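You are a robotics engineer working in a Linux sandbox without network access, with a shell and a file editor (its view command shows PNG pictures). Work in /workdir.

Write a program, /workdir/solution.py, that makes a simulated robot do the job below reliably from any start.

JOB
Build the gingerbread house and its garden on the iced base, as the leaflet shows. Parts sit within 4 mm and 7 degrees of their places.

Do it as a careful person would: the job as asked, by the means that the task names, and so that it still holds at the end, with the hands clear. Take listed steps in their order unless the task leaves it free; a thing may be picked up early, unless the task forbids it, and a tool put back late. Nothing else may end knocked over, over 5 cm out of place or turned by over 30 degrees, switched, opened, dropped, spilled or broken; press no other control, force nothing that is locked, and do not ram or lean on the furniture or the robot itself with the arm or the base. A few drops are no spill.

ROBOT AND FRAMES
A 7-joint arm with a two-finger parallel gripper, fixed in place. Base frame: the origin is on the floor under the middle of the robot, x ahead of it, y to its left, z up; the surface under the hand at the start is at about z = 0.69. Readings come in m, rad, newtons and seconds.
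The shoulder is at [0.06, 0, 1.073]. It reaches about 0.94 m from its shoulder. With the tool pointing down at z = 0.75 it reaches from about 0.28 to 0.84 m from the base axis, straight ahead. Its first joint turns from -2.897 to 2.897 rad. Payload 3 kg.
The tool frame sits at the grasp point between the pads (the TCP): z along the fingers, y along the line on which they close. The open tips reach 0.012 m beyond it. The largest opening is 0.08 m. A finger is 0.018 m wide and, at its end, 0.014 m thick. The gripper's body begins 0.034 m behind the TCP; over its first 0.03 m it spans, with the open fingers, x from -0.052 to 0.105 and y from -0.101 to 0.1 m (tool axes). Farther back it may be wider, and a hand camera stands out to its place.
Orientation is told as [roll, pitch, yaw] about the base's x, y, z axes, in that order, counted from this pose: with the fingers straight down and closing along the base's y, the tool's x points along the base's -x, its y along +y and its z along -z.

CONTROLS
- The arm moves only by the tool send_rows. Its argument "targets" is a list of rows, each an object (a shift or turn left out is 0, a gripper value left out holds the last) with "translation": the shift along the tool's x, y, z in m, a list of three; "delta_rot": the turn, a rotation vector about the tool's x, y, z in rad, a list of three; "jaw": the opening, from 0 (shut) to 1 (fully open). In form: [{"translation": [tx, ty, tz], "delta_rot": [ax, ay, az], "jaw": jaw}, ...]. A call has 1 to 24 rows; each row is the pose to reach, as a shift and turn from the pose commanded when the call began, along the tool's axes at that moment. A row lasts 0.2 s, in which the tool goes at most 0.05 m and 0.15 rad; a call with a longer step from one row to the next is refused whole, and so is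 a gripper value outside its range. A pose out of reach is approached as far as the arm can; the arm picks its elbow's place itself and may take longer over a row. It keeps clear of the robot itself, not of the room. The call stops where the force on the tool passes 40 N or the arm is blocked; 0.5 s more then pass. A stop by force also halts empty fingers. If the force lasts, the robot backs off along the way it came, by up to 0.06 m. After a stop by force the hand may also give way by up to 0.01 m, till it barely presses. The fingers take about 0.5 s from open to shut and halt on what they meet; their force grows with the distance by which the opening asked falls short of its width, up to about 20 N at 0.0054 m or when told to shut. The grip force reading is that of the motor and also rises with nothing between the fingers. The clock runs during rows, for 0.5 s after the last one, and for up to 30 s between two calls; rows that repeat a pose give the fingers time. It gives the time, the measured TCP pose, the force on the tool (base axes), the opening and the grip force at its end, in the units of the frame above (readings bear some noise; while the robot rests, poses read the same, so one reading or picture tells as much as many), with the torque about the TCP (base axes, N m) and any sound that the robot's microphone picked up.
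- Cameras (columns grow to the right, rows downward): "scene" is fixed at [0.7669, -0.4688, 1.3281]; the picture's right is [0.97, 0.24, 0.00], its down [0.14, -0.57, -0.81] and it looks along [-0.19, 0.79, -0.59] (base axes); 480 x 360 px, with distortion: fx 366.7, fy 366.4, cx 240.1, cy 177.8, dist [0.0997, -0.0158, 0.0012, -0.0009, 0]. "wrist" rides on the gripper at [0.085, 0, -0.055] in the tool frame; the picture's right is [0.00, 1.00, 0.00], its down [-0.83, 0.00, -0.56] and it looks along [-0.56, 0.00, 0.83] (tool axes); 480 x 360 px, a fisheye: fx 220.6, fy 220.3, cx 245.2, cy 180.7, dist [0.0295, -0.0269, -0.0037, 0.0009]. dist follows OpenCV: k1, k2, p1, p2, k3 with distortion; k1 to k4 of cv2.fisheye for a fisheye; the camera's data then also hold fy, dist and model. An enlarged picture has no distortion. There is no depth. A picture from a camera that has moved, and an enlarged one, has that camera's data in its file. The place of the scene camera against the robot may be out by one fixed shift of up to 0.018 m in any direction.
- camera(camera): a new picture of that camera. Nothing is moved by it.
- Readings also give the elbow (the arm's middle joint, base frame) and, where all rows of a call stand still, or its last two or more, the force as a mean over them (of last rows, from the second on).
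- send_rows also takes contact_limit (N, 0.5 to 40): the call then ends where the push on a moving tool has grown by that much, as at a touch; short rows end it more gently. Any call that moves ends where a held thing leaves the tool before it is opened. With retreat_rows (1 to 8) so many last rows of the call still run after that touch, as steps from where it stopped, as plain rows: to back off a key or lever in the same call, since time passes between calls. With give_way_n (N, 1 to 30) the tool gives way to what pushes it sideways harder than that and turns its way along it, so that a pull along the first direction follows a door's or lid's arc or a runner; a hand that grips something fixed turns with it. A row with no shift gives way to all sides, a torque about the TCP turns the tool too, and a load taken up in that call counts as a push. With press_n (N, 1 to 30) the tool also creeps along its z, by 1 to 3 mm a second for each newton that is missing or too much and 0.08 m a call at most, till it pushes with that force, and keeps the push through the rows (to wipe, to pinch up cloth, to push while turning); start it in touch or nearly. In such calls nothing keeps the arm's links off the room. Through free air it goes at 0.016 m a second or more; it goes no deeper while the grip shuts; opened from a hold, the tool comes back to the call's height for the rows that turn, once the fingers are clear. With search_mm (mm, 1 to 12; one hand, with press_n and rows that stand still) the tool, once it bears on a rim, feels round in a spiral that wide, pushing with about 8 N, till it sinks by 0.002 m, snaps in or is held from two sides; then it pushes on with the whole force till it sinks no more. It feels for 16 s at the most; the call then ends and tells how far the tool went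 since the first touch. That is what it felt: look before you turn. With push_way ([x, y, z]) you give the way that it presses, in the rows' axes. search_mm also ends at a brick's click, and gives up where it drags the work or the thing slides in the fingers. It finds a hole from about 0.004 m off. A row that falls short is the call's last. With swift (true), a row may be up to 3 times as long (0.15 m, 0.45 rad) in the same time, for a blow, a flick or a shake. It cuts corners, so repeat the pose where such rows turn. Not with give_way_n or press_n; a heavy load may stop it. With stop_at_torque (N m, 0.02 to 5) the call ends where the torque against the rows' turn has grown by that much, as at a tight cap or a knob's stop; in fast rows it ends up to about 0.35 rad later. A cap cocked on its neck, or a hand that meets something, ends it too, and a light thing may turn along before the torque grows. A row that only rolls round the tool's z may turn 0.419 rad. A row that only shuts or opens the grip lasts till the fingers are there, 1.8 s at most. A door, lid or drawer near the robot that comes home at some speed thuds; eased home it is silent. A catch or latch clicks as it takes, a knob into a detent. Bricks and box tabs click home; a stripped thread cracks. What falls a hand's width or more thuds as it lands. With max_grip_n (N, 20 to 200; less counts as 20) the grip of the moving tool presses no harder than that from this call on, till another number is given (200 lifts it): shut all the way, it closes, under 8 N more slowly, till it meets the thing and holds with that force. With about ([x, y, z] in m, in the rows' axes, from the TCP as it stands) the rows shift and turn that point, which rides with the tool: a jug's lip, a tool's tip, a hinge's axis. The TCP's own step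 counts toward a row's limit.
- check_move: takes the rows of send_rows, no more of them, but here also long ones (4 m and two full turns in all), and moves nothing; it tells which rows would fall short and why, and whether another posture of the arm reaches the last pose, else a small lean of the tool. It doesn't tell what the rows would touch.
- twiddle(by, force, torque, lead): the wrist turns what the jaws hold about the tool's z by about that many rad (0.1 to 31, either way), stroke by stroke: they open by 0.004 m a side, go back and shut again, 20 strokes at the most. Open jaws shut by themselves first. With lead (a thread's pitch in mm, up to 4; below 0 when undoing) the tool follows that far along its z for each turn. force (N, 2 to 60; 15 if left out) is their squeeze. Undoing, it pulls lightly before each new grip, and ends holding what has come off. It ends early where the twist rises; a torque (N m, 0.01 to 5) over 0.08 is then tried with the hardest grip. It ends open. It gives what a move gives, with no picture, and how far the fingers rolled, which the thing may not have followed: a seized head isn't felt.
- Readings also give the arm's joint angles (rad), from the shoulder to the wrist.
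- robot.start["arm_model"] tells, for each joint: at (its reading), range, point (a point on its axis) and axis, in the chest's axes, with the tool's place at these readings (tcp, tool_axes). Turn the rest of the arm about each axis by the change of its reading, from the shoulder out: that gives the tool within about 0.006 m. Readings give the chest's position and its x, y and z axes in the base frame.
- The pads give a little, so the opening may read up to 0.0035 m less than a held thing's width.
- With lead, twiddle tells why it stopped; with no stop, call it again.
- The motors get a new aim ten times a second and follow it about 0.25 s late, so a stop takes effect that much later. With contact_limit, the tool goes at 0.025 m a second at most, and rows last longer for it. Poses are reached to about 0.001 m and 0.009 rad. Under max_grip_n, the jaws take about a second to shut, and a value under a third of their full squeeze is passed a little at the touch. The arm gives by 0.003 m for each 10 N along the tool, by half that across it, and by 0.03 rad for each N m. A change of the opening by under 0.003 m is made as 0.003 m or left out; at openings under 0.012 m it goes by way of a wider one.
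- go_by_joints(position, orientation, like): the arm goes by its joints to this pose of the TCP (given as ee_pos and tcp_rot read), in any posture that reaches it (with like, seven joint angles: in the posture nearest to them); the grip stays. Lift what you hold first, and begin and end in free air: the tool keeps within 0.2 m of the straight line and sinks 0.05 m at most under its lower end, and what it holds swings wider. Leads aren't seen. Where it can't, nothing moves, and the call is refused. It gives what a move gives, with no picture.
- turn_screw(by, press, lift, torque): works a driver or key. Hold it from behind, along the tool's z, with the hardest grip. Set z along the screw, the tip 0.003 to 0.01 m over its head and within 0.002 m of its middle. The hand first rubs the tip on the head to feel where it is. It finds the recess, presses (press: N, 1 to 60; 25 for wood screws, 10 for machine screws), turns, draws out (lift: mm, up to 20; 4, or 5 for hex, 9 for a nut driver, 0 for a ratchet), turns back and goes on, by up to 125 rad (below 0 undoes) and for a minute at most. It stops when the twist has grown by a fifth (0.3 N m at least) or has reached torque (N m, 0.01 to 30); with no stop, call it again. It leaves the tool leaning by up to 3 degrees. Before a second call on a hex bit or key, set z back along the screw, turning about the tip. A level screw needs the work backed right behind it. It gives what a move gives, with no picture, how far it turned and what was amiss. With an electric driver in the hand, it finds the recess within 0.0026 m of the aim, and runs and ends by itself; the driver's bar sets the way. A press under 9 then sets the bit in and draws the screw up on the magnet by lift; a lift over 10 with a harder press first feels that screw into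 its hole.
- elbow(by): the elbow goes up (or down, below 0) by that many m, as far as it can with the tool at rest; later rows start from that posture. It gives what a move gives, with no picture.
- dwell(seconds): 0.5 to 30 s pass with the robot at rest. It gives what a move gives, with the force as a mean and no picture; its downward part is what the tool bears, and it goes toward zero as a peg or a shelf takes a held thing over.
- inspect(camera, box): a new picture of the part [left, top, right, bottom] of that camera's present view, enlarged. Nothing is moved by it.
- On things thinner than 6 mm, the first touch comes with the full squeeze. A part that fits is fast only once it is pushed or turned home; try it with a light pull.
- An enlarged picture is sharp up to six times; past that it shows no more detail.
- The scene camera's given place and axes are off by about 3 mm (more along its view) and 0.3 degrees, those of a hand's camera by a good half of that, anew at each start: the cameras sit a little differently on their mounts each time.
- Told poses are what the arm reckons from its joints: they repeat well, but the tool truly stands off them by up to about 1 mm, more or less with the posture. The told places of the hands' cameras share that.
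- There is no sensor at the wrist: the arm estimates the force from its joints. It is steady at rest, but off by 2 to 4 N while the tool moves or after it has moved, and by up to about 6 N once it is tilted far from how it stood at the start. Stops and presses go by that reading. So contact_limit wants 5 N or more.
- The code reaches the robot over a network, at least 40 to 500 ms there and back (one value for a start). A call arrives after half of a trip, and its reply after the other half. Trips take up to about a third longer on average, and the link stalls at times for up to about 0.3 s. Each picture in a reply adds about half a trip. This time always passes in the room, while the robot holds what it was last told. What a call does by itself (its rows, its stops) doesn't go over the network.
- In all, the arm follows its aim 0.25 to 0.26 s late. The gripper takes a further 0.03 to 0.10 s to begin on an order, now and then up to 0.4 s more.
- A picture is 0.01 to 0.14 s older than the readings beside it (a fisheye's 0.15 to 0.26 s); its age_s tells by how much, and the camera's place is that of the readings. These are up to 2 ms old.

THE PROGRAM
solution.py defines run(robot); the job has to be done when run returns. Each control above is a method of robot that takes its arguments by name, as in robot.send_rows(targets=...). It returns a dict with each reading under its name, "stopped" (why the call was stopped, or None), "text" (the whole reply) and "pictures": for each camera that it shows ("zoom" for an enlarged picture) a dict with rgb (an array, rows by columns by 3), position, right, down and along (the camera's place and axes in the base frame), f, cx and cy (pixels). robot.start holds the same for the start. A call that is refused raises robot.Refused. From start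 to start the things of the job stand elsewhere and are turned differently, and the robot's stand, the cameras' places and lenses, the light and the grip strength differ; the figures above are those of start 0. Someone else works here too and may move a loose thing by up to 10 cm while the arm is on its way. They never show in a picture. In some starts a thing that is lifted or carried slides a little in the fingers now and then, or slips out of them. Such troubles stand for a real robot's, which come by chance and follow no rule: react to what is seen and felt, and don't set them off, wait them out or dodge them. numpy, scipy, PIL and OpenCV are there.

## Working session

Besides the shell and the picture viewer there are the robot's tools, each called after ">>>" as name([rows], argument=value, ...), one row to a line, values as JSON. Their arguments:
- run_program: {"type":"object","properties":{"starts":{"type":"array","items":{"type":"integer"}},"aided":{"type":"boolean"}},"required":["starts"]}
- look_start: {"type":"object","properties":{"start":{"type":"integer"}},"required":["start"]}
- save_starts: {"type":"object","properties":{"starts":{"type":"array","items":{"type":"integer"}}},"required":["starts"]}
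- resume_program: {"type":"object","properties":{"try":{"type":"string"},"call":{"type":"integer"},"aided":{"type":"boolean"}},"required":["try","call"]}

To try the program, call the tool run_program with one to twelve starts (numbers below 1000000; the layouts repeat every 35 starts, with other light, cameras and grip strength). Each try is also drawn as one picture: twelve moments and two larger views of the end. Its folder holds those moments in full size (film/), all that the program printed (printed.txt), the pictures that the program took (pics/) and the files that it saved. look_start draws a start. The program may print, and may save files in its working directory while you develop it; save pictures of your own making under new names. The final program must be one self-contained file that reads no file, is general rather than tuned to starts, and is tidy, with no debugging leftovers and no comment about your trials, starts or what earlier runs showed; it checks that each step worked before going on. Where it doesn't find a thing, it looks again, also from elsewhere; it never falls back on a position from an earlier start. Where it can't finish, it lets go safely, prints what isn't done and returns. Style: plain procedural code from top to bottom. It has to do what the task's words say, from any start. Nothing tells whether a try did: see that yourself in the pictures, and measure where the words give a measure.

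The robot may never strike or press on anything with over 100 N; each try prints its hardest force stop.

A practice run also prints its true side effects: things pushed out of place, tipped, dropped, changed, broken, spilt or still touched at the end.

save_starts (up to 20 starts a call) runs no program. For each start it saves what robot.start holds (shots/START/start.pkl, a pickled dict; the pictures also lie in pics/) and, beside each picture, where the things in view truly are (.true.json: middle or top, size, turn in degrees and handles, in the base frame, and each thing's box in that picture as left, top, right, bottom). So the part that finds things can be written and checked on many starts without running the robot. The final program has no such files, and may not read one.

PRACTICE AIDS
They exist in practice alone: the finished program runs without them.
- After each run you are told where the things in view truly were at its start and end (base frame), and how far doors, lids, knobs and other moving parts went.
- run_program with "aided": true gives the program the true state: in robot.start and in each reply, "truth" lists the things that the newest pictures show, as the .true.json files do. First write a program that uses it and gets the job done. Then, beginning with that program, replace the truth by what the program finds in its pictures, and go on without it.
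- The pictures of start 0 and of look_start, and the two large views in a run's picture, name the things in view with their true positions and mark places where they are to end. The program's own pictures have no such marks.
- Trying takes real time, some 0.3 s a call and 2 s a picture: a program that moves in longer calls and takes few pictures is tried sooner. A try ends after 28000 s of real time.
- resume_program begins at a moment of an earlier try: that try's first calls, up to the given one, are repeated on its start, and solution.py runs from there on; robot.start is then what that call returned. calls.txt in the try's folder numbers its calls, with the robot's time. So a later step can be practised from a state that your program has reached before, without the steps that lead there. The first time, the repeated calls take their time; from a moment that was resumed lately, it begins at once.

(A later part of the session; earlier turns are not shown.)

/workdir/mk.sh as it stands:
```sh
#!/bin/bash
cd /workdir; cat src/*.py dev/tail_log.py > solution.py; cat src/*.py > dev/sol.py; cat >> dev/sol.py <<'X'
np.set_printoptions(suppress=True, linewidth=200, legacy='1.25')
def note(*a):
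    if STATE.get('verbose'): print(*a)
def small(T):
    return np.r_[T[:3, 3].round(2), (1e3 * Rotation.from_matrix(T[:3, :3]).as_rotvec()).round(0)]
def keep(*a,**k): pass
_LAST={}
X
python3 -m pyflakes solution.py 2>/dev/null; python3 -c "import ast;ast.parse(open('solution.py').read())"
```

```bash
cd /workdir; cat src/g_job.py dev/tail_log.py dev/tail_drop.py
```

```text
# ---------------------------------------------------------------- looking

def spots_over_mat(offset):
    """Spots for pictures of the whole mat: along its front, and back over its middle with the hand turned."""
    house, row = STATE['house'], np.array([-330, -210, -90, 90, 210, 330]) + offset
    spots = [spot_of(house @ pose_of([x, -110 - offset, 250, 90, -5, 0])) for x in row]
    for x in row[::-1]:
        point = apply(house, [x, -30 - offset, 0])
        spots.append(min((viewpoint(point, heading(house) + yaw, 15, 290, 19) for yaw in (0, 180)),
                         key=lambda spot: effort(spot) + abs(spot[3] - spots[-1][3]) / 60))
    return spots


def spots_around(point):
    """Spots for pictures of a place on the mat, from above and from three sides."""
    point = np.r_[point[:2], STATE['house'][2, 3]]
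    return [viewpoint(point, bearing(point) + swing, tilt, 290, 19)
            for swing, tilt in ((-70, -10), (0, 15), (0, -10), (110, -10), (110, 35))]


def survey(spots, wanted, fallen):
    """Takes pictures from the spots and looks in them for the wanted parts."""
    views = []
    for spot in spots:
        if reachable(spot) and travel(spot, 80):
            views.append(photo())
            keep('survey', views[-1])
    if views:
        search(views, wanted, fallen)


def pictures_of(part, yaw, angles, count):
    """Yields up to so many close pictures of a part, each at a swing of the hand from the yaw and at a slant."""
    for swing, slant in angles:
        spot = spot_above(part, yaw + swing, (130, 160, 200, 250), slant) if count else None
        if spot is not None and travel(spot, 80):
            count -= 1
            yield close_up(box_around(part))


def measure(part, yaw):
    """Looks down on a loose part, from several sides if it has fallen, and measures its pose. False if it is gone."""
    if part['fallen']:
        middle = shift(*SHAPES[looks_of(part['kind'], True)]['within'].mean(0))
        angles, slack = ((-80, 25), (80, 25), (0, 25), (0, 0), (-40, 25), (40, 25)), LYING
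        guesses = [part['pose'], part['pose'] @ middle @ turn('y', 180) @ inv(middle)]
        guesses = guesses[:1 if part['kind'] in ('roof panel', 'ridge stick') else 2]
    else:
        angles, slack, guesses = ((0, 0), (40, 0), (-40, 0)), STANDING, [part['pose']]
    views = list(pictures_of(part, yaw, angles, 4 if part['fallen'] else 1))
    for view in views: keep('look', view, kind=part['kind'], pose=part['pose'], fallen=part['fallen'])
    if not views:
        return False
    fits = [fit_part(views, part, guess, slack, (6, 4, 2.5, 1.5, 1)) for guess in guesses]
    note('look', len(views), [(round(f[1], 2), small(inv(g) @ f[0])) for f, g in zip(fits, guesses)])
    part['pose'], share, _ = max(fits, key=lambda fit: fit[1])
    for floor in (MAT, 0):
        above = skin_of(part)[:, 2].min() - STATE['house'][2, 3] - floor
        if abs(above) < 3:
            part['pose'] = shift(0, 0, -above) @ part['pose'] if part['fallen'] else part['pose']
    return share > .45


def is_gone(part, view):
    """Whether a picture shows where a part should be, but not its outline."""
    _, share, shown = fit_part([view], part, part['pose'], (2, 2, 0, 0, 0, 20), (3, 2, 1.5))
    note('there', round(share, 2), shown)
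    return shown > 30 and share < .4


def stands(part):
    """Checks from two sides that a part is where it was put, and follows the base if that has been shifted."""
    views = []
    for view in pictures_of(part, spot_of(STATE['aim'])[3], ((0, 10), (-70, 30), (70, 30), (-35, 30), (35, 30)), 2):
        keep('after', view, kind=part['kind'], target=part['pose'], place=part['place'], fallen=part['fallen'])
        views.append(view)
        if len(views) == 1 and part['place'] is not None:
            follow_base(close_up(base_corners(STATE['house'])))
    if not views:
        return True
    pose, share, shown = fit_part(views, part, part['pose'], (2, 2, 2, 40, 40, 40), (5, 3, 2, 1.5))
    astray = norm(skin_of(dict(part, pose=pose)) - skin_of(part), axis=1).max()
    note('stands', len(views), round(share, 2), shown, round(astray, 1))
    return shown < 30 or share > .4 and astray < 7


# ---------------------------------------------------------------- handling

def settle(point, target):
    """Shifts the tool until a point that rides with it is at the target."""
    for _ in range(4):
        error = target - apply(tool(), point)
        if norm(error[:2]) < .35 and norm(error) < .9:
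            break
        go(moved(spot_of(STATE['aim']), error))


def holds(plan):
    return abs(opening() + 1 - plan['width']) < 2.5 + plan['width'] / 20


def let_go(plan):
    set_jaws(gap_for(plan['width']), 2)
    go(spot_of(STATE['aim'] @ shift(0, 0, -BACK_OFF)), stride=8)


def pick_up(part, plan):
    """Takes a part and lifts it clear of its holder. Gives its pose in the hand, or None."""
    hand = plan['source'] @ plan['grasp']
    if not travel(spot_of(hand @ shift(0, 0, -BACK_OFF)), gap_for(plan['width'])):
        return None
    view = close_up(box_around(part))
    keep('pregrasp', view, kind=part['kind'], pose=part['pose'])
    if is_gone(part, view):
        return None
    if go(spot_of(hand), stride=4, contact_limit=8):
        settle(np.zeros(3), hand[:3, 3])
    else:
        go_up(1)
    error = inv(hand) @ tool()
    if norm(error[:3, 3]) < 3.5:
        swing = np.degrees(np.arctan2(error[0, 2], error[2, 2]))
        held = inv(plan['grasp'] @ shift(error[0, 3], 0, error[2, 3]) @ turn('y', swing))
        set_jaws(0, 3, max_grip_n=20)
        note('grip', small(error), opening(), STATE['reading']['joint angles'])
        keep('gripped', close_up(box_around({'kind': part['kind'], 'pose': tool() @ held}, 12)), kind=part['kind'], held=held)
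        if holds(plan) and go_up(20, stride=4) and holds(plan):
            return held
    note('PICK FAILED', small(error), opening())
    let_go(plan)
    return None


def lower(held, plan, offset, start):
    """Lowers the held part into its seat from a height, a little to one side. Gives the height that it reaches."""
    foot, target = held[:3, 3], plan['pose'] @ plan['spin']
    seat, aside = target[:3, 3], apply(turn('z', heading(plan['pose'] @ EDGES) - 90), [*offset, 0])

    def height():
        return apply(tool(), foot)[2] - seat[2]

    if go_up(start - height(), stride=3, contact_limit=7):
        go(moved(spot_of(target @ inv(held)), aside + [0, 0, start]), stride=3)
        settle(foot, seat + aside + [0, 0, start])
        go_up(plan['seating'][2] - height(), stride=1.2, contact_limit=7)
    note('lower', offset, (apply(tool(), foot) - seat).round(1), bool(STATE['reading']['stopped']), STATE['reading']['force'], opening())
    return height()


def insert(held, plan):
    """Puts the held part into its seat, feeling around where it meets a rim. True once it is in.

    A part that has slid down in the fingers stops early too. A touch beside its slot tells by how much it has slid.
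    """
    entry, caught, _ = plan['seating']
    height, slide = lower(held, plan, (0, 0), entry + 2.5), 0
    if height >= caught and holds(plan) and entry <= IN_SLOT[0]:
        height = lower(held, plan, (0, -6), height + entry + 2.5)
        slide = max(0, height - entry)
    for offset in FEELING:
        if height - slide < caught or not holds(plan):
            break
        height = lower(held, plan, offset, height + 2.5)
    return height - slide < caught


def put_down(part, held, plan):
    """Carries the held part to its goal and puts it in, if need be after a new look at the base. True if it went in."""
    def carry(spot):
        arrived = travel(spot, None, part, held) and holds(plan)
        part['pose'] = tool() @ held
        return arrived

    for again in (False, True):
        if again and plan['place'] is not None:
            house, middle = STATE['house'], apply(STATE['house'], [0, -35, 0])
            if carry(viewpoint(middle, spot_of(STATE['aim'])[3], 10, 330, 24)):
                follow_base(close_up(base_corners(house)))
            plan = dict(plan, pose=STATE['house'] @ inv(house) @ plan['pose'])
        way = way_in(part['kind'], held, plan)
        if holds(plan) and carry(way[0]):
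            note('carried', opening(), STATE['reading']['joint angles'])
            keep('lead', close_up(box_around(part, 12)), kind=part['kind'], held=held)
            keep('lead scene', photo('scene'), kind=part['kind'], held=held)
            if plan['place'] is not None and not again and base_shift(close_up(base_corners(STATE['house'])))[1] > 5:
                continue
            if go(*way, stride=3, contact_limit=7) and insert(held, plan):
                part.update(pose=plan['pose'] @ plan['spin'], place=plan['place'], fallen=plan['fallen'])
                return True
            note('NOT IN')
            if holds(plan):
                go(*way[::-1], stride=6)
        if not holds(plan):
            note('LOST', STATE['reading']['time_s'], (inv(STATE['house']) @ tool())[:3, 3].round())
            break
    return False


# ---------------------------------------------------------------- the job

def choose(name, kind, place):
    """The loose part for a step: the right gable, or the one of a pair that leaves the other an easy way, too."""
    loose = [part for part in STATE['parts'] if part['kind'] == kind and part['place'] is None]
    if kind == 'gable':
        loose = [part for part in loose if (part['pink'] > .15) == (name == 'heart gable')]

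    def cost(part, place):
        return next(plans(part, part['pose'], next(seats(part, place))), {'cost': 99})['cost']

    if len(loose) == 2:
        twin = next(other for other_name, other_kind, other in STEPS if other_kind == kind and other_name != name)
        return min((loose, loose[::-1]), key=lambda pair: cost(pair[0], place) + cost(pair[1], twin))[0]
    return loose[0] if loose else None


def find_again(kind, point):
    """Looks for a part that is not where it was: near a point first, then all over the mat. False if it stays lost."""
    known = len(STATE['parts'])
    for spots in ([] if point is None else [spots_around(point)]) + [spots_over_mat(0), spots_over_mat(40)]:
        unwind()
        survey(spots, [kind], True)
        if len(STATE['parts']) > known:
            note('found', (inv(STATE['house']) @ STATE['parts'][-1]['pose']).round(2)[:3])
            return True
    return False


def move_part(part, place):
    """One try to take a part to its place, or to where it is easier to grip. False if it is not to be seen after it."""
    plan = None if part['fallen'] else workable_plan(part, place)
    if plan is None:
        unwind(always=True)
    if not measure(part, spot_of(plan['source'] @ plan['grasp'])[3] if plan else bearing(part['pose'][:3, 3]) + 45):
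        return False
    plan = workable_plan(part, place)
    if plan is None: _LAST['noplan'] = _LAST.get('noplan', 0) + 1
    held = plan and pick_up(part, plan)
    if held is None:
        return True
    back = dict(plan, pose=plan['source'], spin=np.eye(4), seating=ON_MAT if part['fallen'] else IN_HOLDER,
                place=None, fallen=part['fallen'])
    inserted = put_down(part, held, plan) or holds(plan) and put_down(part, held, back)
    if not inserted and holds(plan):
        go_up(-80, stride=3, contact_limit=7)
    if part['place'] is not None:
        part['pose'] = STATE['house'] @ place
    let_go(plan)
    unwind()
    return inserted and stands(part)


def do_step(name, kind, place):
    """Brings a part to its place. False if that fails."""
    last_seen, moving = None, None
    for _ in range(6):
        note('=====', name, _, STATE['reading']['time_s'])
        if _LAST.pop('noplan', 0): return False
        unwind()
        part = moving or choose(name, kind, place)
        if part is None and not find_again(kind, last_seen):
            return False
        if part is not None:
            moving = part
            if not move_part(part, place):
                last_seen, moving, STATE['parts'] = part['pose'][:3, 3], None, others_than(part)
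                if find_again(kind, last_seen) and kind != 'gable':
                    moving = STATE['parts'][-1]
            elif part['place'] is not None:
                return True
    return False


def prepare(robot):
    """Finds the base and the parts. False if the base is not to be found."""
    STATE.update(robot=robot, reading=robot.start, parts=[], holders=[], white={},
                 mount={'wrist': np.eye(4), 'scene': np.eye(4)})
    STATE['aim'] = tool()
    STATE['wrist camera'] = inv(tool()) @ as_view(robot.start['pictures']['wrist'], 'wrist')['pose']
    house = find_base()
    go(at_height(spot_of(STATE['aim']), max(tool()[2, 3], 980)))
    if house is None or not calibrate(house):
        return False
    board = grid(np.arange(-160, 161, 10), np.arange(0, 290, 10), 0).reshape(-1, 3)
    STATE['leaflet'] = apply(STATE['house'] @ shift(0, 135, MAT) @ turn('x', 72), board)
    survey(spots_over_mat(0), [kind for _, kind, _ in STEPS], False)
    STATE['holders'] = [{'kind': part['kind'] + ' holder', 'pose': part['pose']} for part in STATE['parts']
                        if part['kind'] + ' holder' in SHAPES]
    return True


def run(robot):
    left = [name for name, _, _ in STEPS]
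    if prepare(robot):
        for name, kind, place in STEPS:
            if not do_step(name, kind, place):
                break
            left.remove(name)
        travel(at_height(spot_of(STATE['aim']), max(tool()[2, 3], 950)), 80)
    print('Not done: ' + ', '.join(left) if left else 'The house and its garden are built.')


# DEV
import pickle as _pk, time as _time
np.set_printoptions(suppress=True, linewidth=200, legacy='1.25')
_T0 = _time.time()
_LAST = {}
def note(*a):
    with open('log.txt', 'a') as f: print(*a, file=f)
def small(T):
    return np.r_[T[:3, 3].round(2), (1e3 * Rotation.from_matrix(T[:3, :3]).as_rotvec()).round(0)]
def keep(label, view, **kw):
    if view is None:
        note('no view', label); return
    v = {k: x for k, x in view.items() if k not in COLOURS and k not in ('rgb', 'open', 'pixels', 'nearness', 'free')}
    with open('keep.pkl', 'ab') as f:
        _pk.dump(dict(kw, label=label, view=v, call=_LAST['n'], truth=_LAST.get('truth'), house=STATE['house'], mount=dict(STATE['mount']), white=dict(STATE['white']),
                      cam=STATE['wrist camera'], parts=[dict(p) for p in STATE['parts']], holders=[dict(p) for p in STATE['holders']], mat=STATE.get('mat'), leaflet=STATE.get('leaflet'), time=STATE['reading']['time_s']), f)
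class _Spy:
    def __init__(self, robot): self._r = robot; self.start = robot.start; self.Refused = robot.Refused; _LAST['n'] = 0
    def __getattr__(self, name):
        def call(**kw):
            _LAST['n'] += 1
            r = getattr(self._r, name)(**kw)
            if r.get('pictures'): _LAST['truth'] = r.get('truth')
            if name == 'check_move' and r.get('would fall short'): note('  #%d check:' % _LAST['n'], r['text'][18:100].replace('\n', ' '))
            if name != 'check_move' and (r.get('stopped') or 'sound' in r.get('text', '') or 'short' in r.get('text', '')):
                note('  #%d %s:' % (_LAST['n'], name), str(r.get('stopped'))[:60], {k: v for k, v in r.items() if not k.startswith(('joints allow', 'stopped')) and k not in ('text', 'time_s', 'ee_pos', 'tcp_rot', 'force', 'ft_torque', 'width', 'grasp_force', 'joint angles', 'elbow', 'chest position', 'chest axes', 'pictures', 'truth')})
            return r
        return call
_run = run
def run(robot):
    _run(_Spy(robot))
    for i, (y, t) in enumerate(((90, 10), (0, 10))):
        s = viewpoint(apply(STATE['house'], [0, -35, 40]), heading(STATE['house']) + y, t, 260, 10)
        if reachable(s) and travel(s, 80): keep('end', close_up(np.vstack([base_corners(STATE['house']), apply(STATE['house'], [[0, 50, 120]])])))
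    note('real', _time.time() - _T0, 'sim', STATE['reading']['time_s'])
# DEV: deliberate drops, to practise the recovery
_DROP = {'rows': None, 'step': None}
_travel, _do_step, _getattr = travel, do_step, _Spy.__getattr__
def travel(goal, gap=None, part=None, held=None):
    if part is not None and _DROP['step']:
        here = spot_of(STATE['aim'])
        _DROP['rows'] = int(_DROP['rng'].integers(len(cut_up([here, *route(here, goal, opening(), part, held)], 44, 7.5)) - 1))
        _DROP['step'] = None
    return _travel(goal, gap, part, held)
def _drop_getattr(self, name):
    call = _getattr(self, name)
    def dropping(**kw):
        k = _DROP['rows']
        if name != 'send_rows' or k is None: return call(**kw)
        if k >= len(kw['targets']):
            _DROP['rows'] -= len(kw['targets']); return call(**kw)
        _DROP['rows'] = None
        call(targets=kw['targets'][:k] + [dict(r, jaw=(opening() + 4) / 80) for r in kw['targets'][k:k + 2]])
        r = call(targets=[{'jaw': 0}] * 3)
        note('DROPPED in row', k)
        return dict(r, stopped='dropped')
    return dropping
_Spy.__getattr__ = _drop_getattr
def do_step(name, kind, place):
    if 'rng' not in _DROP:
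        _DROP['rng'] = np.random.default_rng(int(STATE['robot'].start['pictures']['wrist']['rgb'].sum()) + SEED)
        note('mat', STATE['mat'].reshape(-1, 2).min(0), STATE['mat'].reshape(-1, 2).max(0))
    _DROP['step'] = _DROP['rng'].random() < CHANCE.get(kind, 0)
    drop = _DROP['step']
    ok = _do_step(name, kind, place)
    note('RESULT', name, 'dropped' if drop else 'plain', ok)
    return True
SEED = 0
CHANCE = {'wall': .2, 'door': 1, 'tree foot': 0, 'tree top': .15, 'roof panel': .5, 'ridge stick': 1, 'red gumdrop': .7, 'yellow gumdrop': .7, 'purple gumdrop': .7, 'post': .4, 'fence': .3}
```

```bash
cd /workdir; cp -r src dev/src_016; ./mk.sh; for d in runs/016_*; do echo == $d; grep -E "^(RESULT|mat |real)" $d/log.txt | tr '\n' ';'; echo; done
```

```text
== runs/016_start15
mat [-408. -219.] [411. 138.];RESULT heart gable plain True;RESULT window gable plain True;RESULT left wall plain True;RESULT right wall dropped False;RESULT door dropped False;RESULT left tree foot plain True;RESULT right tree foot plain True;RESULT left tree top plain True;RESULT right tree top plain True;RESULT left roof panel dropped True;RESULT right roof panel dropped True;RESULT ridge stick dropped False;RESULT red gumdrop plain False;RESULT yellow gumdrop dropped False;RESULT purple gumdrop dropped False;RESULT left post plain True;RESULT right post dropped False;RESULT left fence plain True;RESULT right fence dropped True;real 3674.59356713295 sim 2590.2;
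== runs/016_start16
mat [-408. -222.] [411. 141.];RESULT heart gable plain True;RESULT window gable plain True;RESULT left wall dropped True;RESULT right wall plain True;RESULT door dropped False;RESULT left tree foot plain True;RESULT right tree foot plain True;RESULT left tree top plain True;RESULT right tree top dropped True;RESULT left roof panel dropped False;RESULT right roof panel dropped True;RESULT ridge stick dropped False;RESULT red gumdrop plain True;RESULT yellow gumdrop dropped False;RESULT purple gumdrop dropped False;RESULT left post plain True;RESULT right post dropped False;RESULT left fence plain True;RESULT right fence plain True;real 5649.352048158646 sim 4038.1;
== runs/016_start17
mat [-408. -222.] [411. 138.];RESULT heart gable plain True;RESULT window gable plain True;RESULT left wall plain True;RESULT right wall plain True;RESULT door dropped False;RESULT left tree foot plain True;RESULT right tree foot plain True;RESULT left tree top plain True;RESULT right tree top plain True;RESULT left roof panel dropped True;RESULT right roof panel dropped True;RESULT ridge stick dropped True;RESULT red gumdrop plain True;RESULT yellow gumdrop dropped True;RESULT purple gumdrop plain True;RESULT left post dropped True;RESULT right post plain False;RESULT left fence dropped True;RESULT right fence plain True;real 2984.7057433128357 sim 2454.1;
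== runs/016_start2
mat [-408. -222.] [411. 141.];RESULT heart gable plain True;RESULT window gable plain True;RESULT left wall plain True;RESULT right wall plain True;RESULT door dropped False;RESULT left tree foot plain True;RESULT right tree foot plain True;RESULT left tree top plain True;RESULT right tree top plain True;RESULT left roof panel dropped True;RESULT right roof panel dropped True;RESULT ridge stick dropped True;RESULT red gumdrop dropped True;RESULT yellow gumdrop plain True;RESULT purple gumdrop dropped True;RESULT left post plain True;RESULT right post plain True;RESULT left fence dropped False;RESULT right fence plain True;real 1976.0074055194855 sim 1491.1;
== runs/016_start7
mat [-408. -222.] [411. 138.];RESULT heart gable plain True;RESULT window gable plain True;RESULT left wall plain True;RESULT right wall plain True;RESULT door dropped False;RESULT left tree foot plain True;RESULT right tree foot plain True;RESULT left tree top dropped False;RESULT right tree top plain True;RESULT left roof panel plain True;RESULT right roof panel plain True;RESULT ridge stick dropped False;RESULT red gumdrop plain True;RESULT yellow gumdrop dropped True;RESULT purple gumdrop dropped True;RESULT left post plain True;RESULT right post plain True;RESULT left fence plain True;RESULT right fence plain True;real 2293.916699409485 sim 1863.6;
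== runs/016_start8
mat [-408. -222.] [411. 138.];RESULT heart gable plain True;RESULT window gable plain True;RESULT left wall dropped False;RESULT right wall plain False;RESULT door dropped False;RESULT left tree foot plain True;RESULT right tree foot plain True;RESULT left tree top plain True;RESULT right tree top plain True;RESULT left roof panel dropped False;RESULT right roof panel plain False;RESULT ridge stick dropped False;RESULT red gumdrop dropped True;RESULT yellow gumdrop dropped True;RESULT purple gumdrop dropped True;RESULT left post plain True;RESULT right post dropped False;RESULT left fence dropped False;RESULT right fence dropped False;real 3545.324378490448 sim 2911.4;
```

```bash
cd /workdir; for d in runs/016_*; do echo == $d; grep -E "^(stands|RESULT)" $d/log.txt | awk '/^stands/{s=s" | "$2" "$3" "$4" "$5} /^RESULT/{print $0, s; s=""}'; done
```

```text
== runs/016_start15
RESULT heart gable plain True  | 2 1.0 432 1.2
RESULT window gable plain True  | 2 0.99 547 0.7
RESULT left wall plain True  | 2 0.99 184 1.3
RESULT right wall dropped False 
RESULT door dropped False 
RESULT left tree foot plain True  | 2 0.94 300 0.5
RESULT right tree foot plain True  | 2 0.96 288 0.4
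RESULT left tree top plain True  | 2 0.98 243 0.4
RESULT right tree top plain True  | 2 0.98 267 0.9
RESULT left roof panel dropped True  | 2 0.95 412 1.7
RESULT right roof panel dropped True  | 2 0.98 358 1.9
RESULT ridge stick dropped False 
RESULT red gumdrop plain False 
RESULT yellow gumdrop dropped False  | 2 0.77 196 3.5 | 2 0.75 243 1.5 | 2 0.72 217 1.9 | 2 0.76 201 2.3 | 2 0.74 221 2.0
RESULT purple gumdrop dropped False  | 2 0.7 223 1.5 | 2 0.8 208 1.9 | 2 0.76 225 1.4 | 2 0.79 216 2.3 | 2 0.8 228 1.1
RESULT left post plain True  | 2 0.97 126 2.0
RESULT right post dropped False 
RESULT left fence plain True  | 2 0.96 192 0.6
RESULT right fence dropped True  | 2 0.93 360 1.5 | 2 0.95 185 1.8
== runs/016_start16
RESULT heart gable plain True  | 2 1.0 462 0.8
RESULT window gable plain True  | 2 0.99 528 0.9
RESULT left wall dropped True  | 2 0.87 171 1.1
RESULT right wall plain True  | 2 0.88 164 0.8
RESULT door dropped False 
RESULT left tree foot plain True  | 2 0.96 299 1.2
RESULT right tree foot plain True  | 2 0.96 285 0.8
RESULT left tree top plain True  | 2 0.99 223 0.6
RESULT right tree top dropped True  | 2 0.97 249 1.3
RESULT left roof panel dropped False 
RESULT right roof panel dropped True  | 2 0.92 391 0.9
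RESULT ridge stick dropped False  | 2 0.06 634 29.1
RESULT red gumdrop plain True  | 2 0.95 128 6.4
RESULT yellow gumdrop dropped False  | 2 0.78 203 7.1 | 2 0.74 200 2.4 | 2 0.72 205 1.1 | 2 0.75 201 1.4
RESULT purple gumdrop dropped False  | 2 0.42 138 13.6 | 2 0.78 205 21.3 | 2 0.94 158 6.2 | 2 0.97 148 1.7 | 2 0.97 151 2.0
RESULT left post plain True  | 2 0.94 125 5.0
RESULT right post dropped False 
RESULT left fence plain True  | 2 0.96 244 1.1
RESULT right fence plain True  | 2 0.98 279 1.5
== runs/016_start17
RESULT heart gable plain True  | 2 1.0 449 0.5
RESULT window gable plain True  | 2 0.98 609 0.8
RESULT left wall plain True  | 2 0.9 205 0.8
RESULT right wall plain True  | 2 0.94 180 1.8
RESULT door dropped False 
RESULT left tree foot plain True  | 2 0.94 317 0.7
RESULT right tree foot plain True  | 2 0.97 306 1.0
RESULT left tree top plain True  | 2 0.95 236 0.6
RESULT right tree top plain True  | 2 0.97 262 1.2
RESULT left roof panel dropped True  | 2 0.68 381 4.8
RESULT right roof panel dropped True  | 2 0.9 400 1.7
RESULT ridge stick dropped True  | 2 0.62 738 1.1
RESULT red gumdrop plain True  | 2 0.63 201 2.9 | 2 0.73 191 1.4 | 2 0.83 123 2.7
RESULT yellow gumdrop dropped True  | 2 0.94 116 6.2
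RESULT purple gumdrop plain True  | 2 0.9 137 3.5
RESULT left post dropped True  | 2 0.94 137 2.4
RESULT right post plain False 
RESULT left fence dropped True  | 2 0.94 235 1.5 | 2 0.98 205 0.9
RESULT right fence plain True  | 2 0.96 272 1.1
== runs/016_start2
RESULT heart gable plain True  | 2 0.99 447 0.7
RESULT window gable plain True  | 2 0.98 510 0.9
RESULT left wall plain True  | 2 0.91 174 0.9
RESULT right wall plain True  | 2 0.8 180 1.0
RESULT door dropped False 
RESULT left tree foot plain True  | 2 0.97 285 1.3
RESULT right tree foot plain True  | 2 0.98 286 1.3
RESULT left tree top plain True  | 2 0.98 265 0.7
RESULT right tree top plain True  | 2 0.97 241 2.1
RESULT left roof panel dropped True  | 2 0.87 392 1.2
RESULT right roof panel dropped True  | 2 0.99 338 1.6
RESULT ridge stick dropped True  | 2 0.73 780 1.3
RESULT red gumdrop dropped True  | 2 0.88 152 3.2
RESULT yellow gumdrop plain True  | 2 0.95 113 4.2
RESULT purple gumdrop dropped True  | 2 0.94 114 3.0
RESULT left post plain True  | 2 0.94 140 4.3
RESULT right post plain True  | 2 0.97 143 2.1
RESULT left fence dropped False 
RESULT right fence plain True  | 2 0.97 275 0.7
== runs/016_start7
RESULT heart gable plain True  | 2 1.0 475 0.7
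RESULT window gable plain True  | 2 0.98 509 1.2
RESULT left wall plain True  | 2 0.94 178 4.1
RESULT right wall plain True  | 2 0.96 178 1.4
RESULT door dropped False 
RESULT left tree foot plain True  | 2 0.93 288 2.1
RESULT right tree foot plain True  | 2 0.97 281 1.2
RESULT left tree top dropped False 
RESULT right tree top plain True  | 2 0.98 219 1.4
RESULT left roof panel plain True  | 2 0.98 387 1.1
RESULT right roof panel plain True  | 2 0.83 335 1.8
RESULT ridge stick dropped False 
RESULT red gumdrop plain True  | 2 0.84 114 2.8
RESULT yellow gumdrop dropped True  | 2 0.9 113 2.6
RESULT purple gumdrop dropped True  | 2 0.9 111 4.5
RESULT left post plain True  | 2 0.97 129 1.0
RESULT right post plain True  | 2 0.96 127 0.7
RESULT left fence plain True  | 2 0.96 212 1.0
RESULT right fence plain True  | 2 0.96 279 0.6
== runs/016_start8
RESULT heart gable plain True  | 2 0.99 454 1.3
RESULT window gable plain True  | 2 0.98 510 1.2
RESULT left wall dropped False 
RESULT right wall plain False 
RESULT door dropped False 
RESULT left tree foot plain True  | 2 0.95 298 1.2
RESULT right tree foot plain True  | 2 0.94 283 0.8
RESULT left tree top plain True  | 2 0.96 234 1.7
RESULT right tree top plain True  | 2 0.98 239 1.0
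RESULT left roof panel dropped False  | 2 0.24 368 11.6
RESULT right roof panel plain False 
RESULT ridge stick dropped False  | 2 0.03 784 7.7
RESULT red gumdrop dropped True  | 2 0.94 108 5.0
RESULT yellow gumdrop dropped True  | 2 0.79 222 2.2 | 2 0.91 113 2.3
RESULT purple gumdrop dropped True  | 2 0.89 99 3.0
RESULT left post plain True  | 2 0.96 122 1.9
RESULT right post dropped False 
RESULT left fence dropped False 
RESULT right fence dropped False 
```

```bash
cd /workdir; cat > dev/sec.py <<'X'
import sys,re
log=open(sys.argv[1]+'/log.txt').read().split('\n')
name=sys.argv[2]; on=False; w=int(sys.argv[3]) if len(sys.argv)>3 else 200
last=None;n=0
for l in log:
    if l.startswith('====='): on = l[6:].startswith(name)
    if on:
        if 'check:' in l:
            n+=1; last=l; continue
        if n: print('   (%d checks) %s'%(n,last[:w-20])); n=0
        print(l[:w])
X
python3 dev/sec.py runs/016_start15 'red gumdrop'; echo; python3 dev/sec.py runs/016_start17 'right post'; echo;  python3 dev/sec.py runs/016_start17 'red gumdrop'
```

```text
===== red gumdrop 0 1003.8
no plan 0
stops []
unwind [ 1.12  0.17  0.1   2.21 -0.34  0.9  -0.91] [ 269.  478. 1059.] [1.103, 0.0, 0.133, 2.089, -0.258, 1.182, -1.005]
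unwound [ 228.  384. 1073.] [1.126, -0.391, 0.031, 2.475, 0.01, 1.052, -0.794]
look 1 [(0.91, array([ 0.97, -0.12,  0.  , -0.  ,  0.  , 24.  ]))]
no plan 0
stops []
===== red gumdrop 1 1046.6
RESULT red gumdrop plain False

===== right post 0 2109.4
post [0.07, 0.07]
post [0.08, 0.07]
RESULT right post plain False

===== red gumdrop 0 1292.0
plan 1 2.4 [9.9 7.1] 17 [ 0.  0. 25.] [516.  -8. 727. -60. -12.   0.] [459. 226. 732.   0. -12.   0.] final
look 1 [(0.98, array([ 0.39, -0.37, -0.  ,  0.  , -0.  , 12.  ]))]
plan 1 2.2 [9.9 7.1] 17 [ 0.  0. 25.] [516.  -8. 727. -59. -12.   0.] [459. 226. 732.   0. -12.   0.] final
there 0.85 112
grip [ 0.33  0.32 -0.97 -4.    3.    4.  ] 16.6 [0.377, 0.578, -0.351, 2.51, -0.243, -0.014, 1.368]
  #815 send_rows: stopped in row 13: the held thing left the tool; the command {}
LOST 1318.2 [-96. -65. 118.]
red gumdrop [0.88, 0.87, 0.47, 0.46, 0.39, 0.26, 0.23, 0.13]
found [[ -0.72   0.7    0.02 -62.72]
 [  0.7    0.72  -0.   -84.8 ]
 [ -0.02   0.01  -1.    25.15]]
===== red gumdrop 1 1345.1
unwind [ 0.93  0.04  0.06  2.53 -0.86  0.86 -0.78] [ 355.  315. 1060.] [1.044, -0.276, 0.0, 2.438, -0.653, 1.185, -1.082]
unwound [ 347.  306. 1073.] [0.805, -0.391, 0.012, 2.475, 0.009, 1.054, -0.792]
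look 4 [(0.71, array([ -0.38,  -0.58,  -0.18, -18.  ,  50.  , 356.  ])), (0.65, array([  1.18,  -0.56,   2.87,  -3.  ,  38.  , 209.  ]))]
no plan 0
stops [9.4, 9.1, 11.5, 14.9, 15.7, 11.2, 11.2, 11.1, 2.1, 2.3]
no plan 0
no plan 0
plan 1 31.3 [6.3 5.3] 17 [7. 0. 0.] [463. 183. 745.  56. -42.  -1.] [ 698. -134.  718.   90.   51.   -0.] STATION
there 0.92 94
grip [ 0.32  0.62 -0.01  0.    5.   -5.  ] 16.299999999999997 [0.525, 0.469, -0.14, 2.491, 2.393, 0.613, -2.911]
carried 16.299999999999997 [0.778, 1.267, -0.923, 1.74, 0.01, 0.621, -1.321]
lower (0, 0) [-0.1 -0.6  0.8] False [0.1, -1.0, -1.6] 16.299999999999997
stands 2 0.63 201 2.9
===== red gumdrop 2 1453.0
unwind [-0.47  0.73  0.26  1.84 -0.06  0.37 -0.58] [ 727. -138. 1060.] [-0.534, 0.316, 0.339, 1.761, 0.042, 0.859, -0.595]
unwound [ 471.  -85. 1073.] [-0.199, -0.389, -0.005, 2.475, -0.002, 1.051, -0.787]
look 4 [(0.64, array([ -2.56,  -1.43,  -1.67, -27.  , 171.  ,   1.  ])), (0.75, array([ -0.03,  -0.45,   2.74,  30.  , 105.  , -13.  ]))]
no plan 0
stops [9.3, 9.3, 11.8, 15.2, 15.4, 11.0, 11.0, 10.9, 1.9, 2.0]
no plan 0
no plan 0
plan 1 13.9 [6.7 6.2] 17 [ 7.  0. 12.] [ 699. -148.  719.  -92.    9.    1.] [ 700. -146.  717.   45.   15.   -0.] STATION
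there 0.69 105
grip [-0.41  0.67 -0.69  8.   -2.    3.  ] 16.6 [-0.236, 0.895, -0.012, 1.67, 0.281, 0.62, 1.124]
carried 16.6 [-0.342, 0.885, 0.188, 1.573, -0.469, 0.901, -0.656]
lower (0, 0) [-0.3 -1.4  1.2] False [0.6, -1.2, -0.5] 16.6
stands 2 0.73 191 1.4
===== red gumdrop 3 1558.5
unwind [-0.24  0.72 -0.    1.85 -0.15  0.32  0.33] [ 726. -162. 1059.] [-0.251, 0.3, 0.026, 1.773, -0.086, 0.817, 0.258]
unwound [ 468.  -99. 1073.] [-0.234, -0.387, -0.003, 2.471, -0.002, 1.058, -0.778]
look 4 [(0.78, array([-0.12, -0.  ,  0.81, 13.  , 10.  ,  6.  ])), (0.71, array([  2.57,  -0.36,  -0.3 ,  -9.  , -57.  ,  15.  ]))]
plan 1 9.3 [5.3 6.5] 17 [ 7.  0. 25.] [ 691. -156.  718.   46.  -28.   -0.] [454. 231. 732. 135.  61.  -0.] final
there 0.73 105
grip [-0.17 -0.12 -0.17 -3.   -0.   -7.  ] 16.6 [-0.953, 1.051, 0.642, 1.864, -0.229, 0.248, -1.21]
carried 16.6 [0.209, 0.702, 0.634, 2.314, -1.607, 1.443, -0.257]
base [ 0.18  0.08  0.   -0.    0.    0.  ] 222 230
lower (0, 0) [ 0.2 -0.1  5.1] False [0.5, -1.5, -0.9] 16.6
unwind [ 0.28  0.76  0.63  2.28 -1.58  1.48 -0.22] [ 431.  253. 1060.] [0.042, -0.248, 0.883, 2.447, -0.942, 1.22, -0.949]
unwound [ 407.  236. 1074.] [0.588, -0.389, 0.01, 2.471, 0.003, 1.059, -0.789]
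base [ 0.16  0.11  0.   -0.    0.    0.  ] 169 173
stands 2 0.83 123 2.7
RESULT red gumdrop plain True
```

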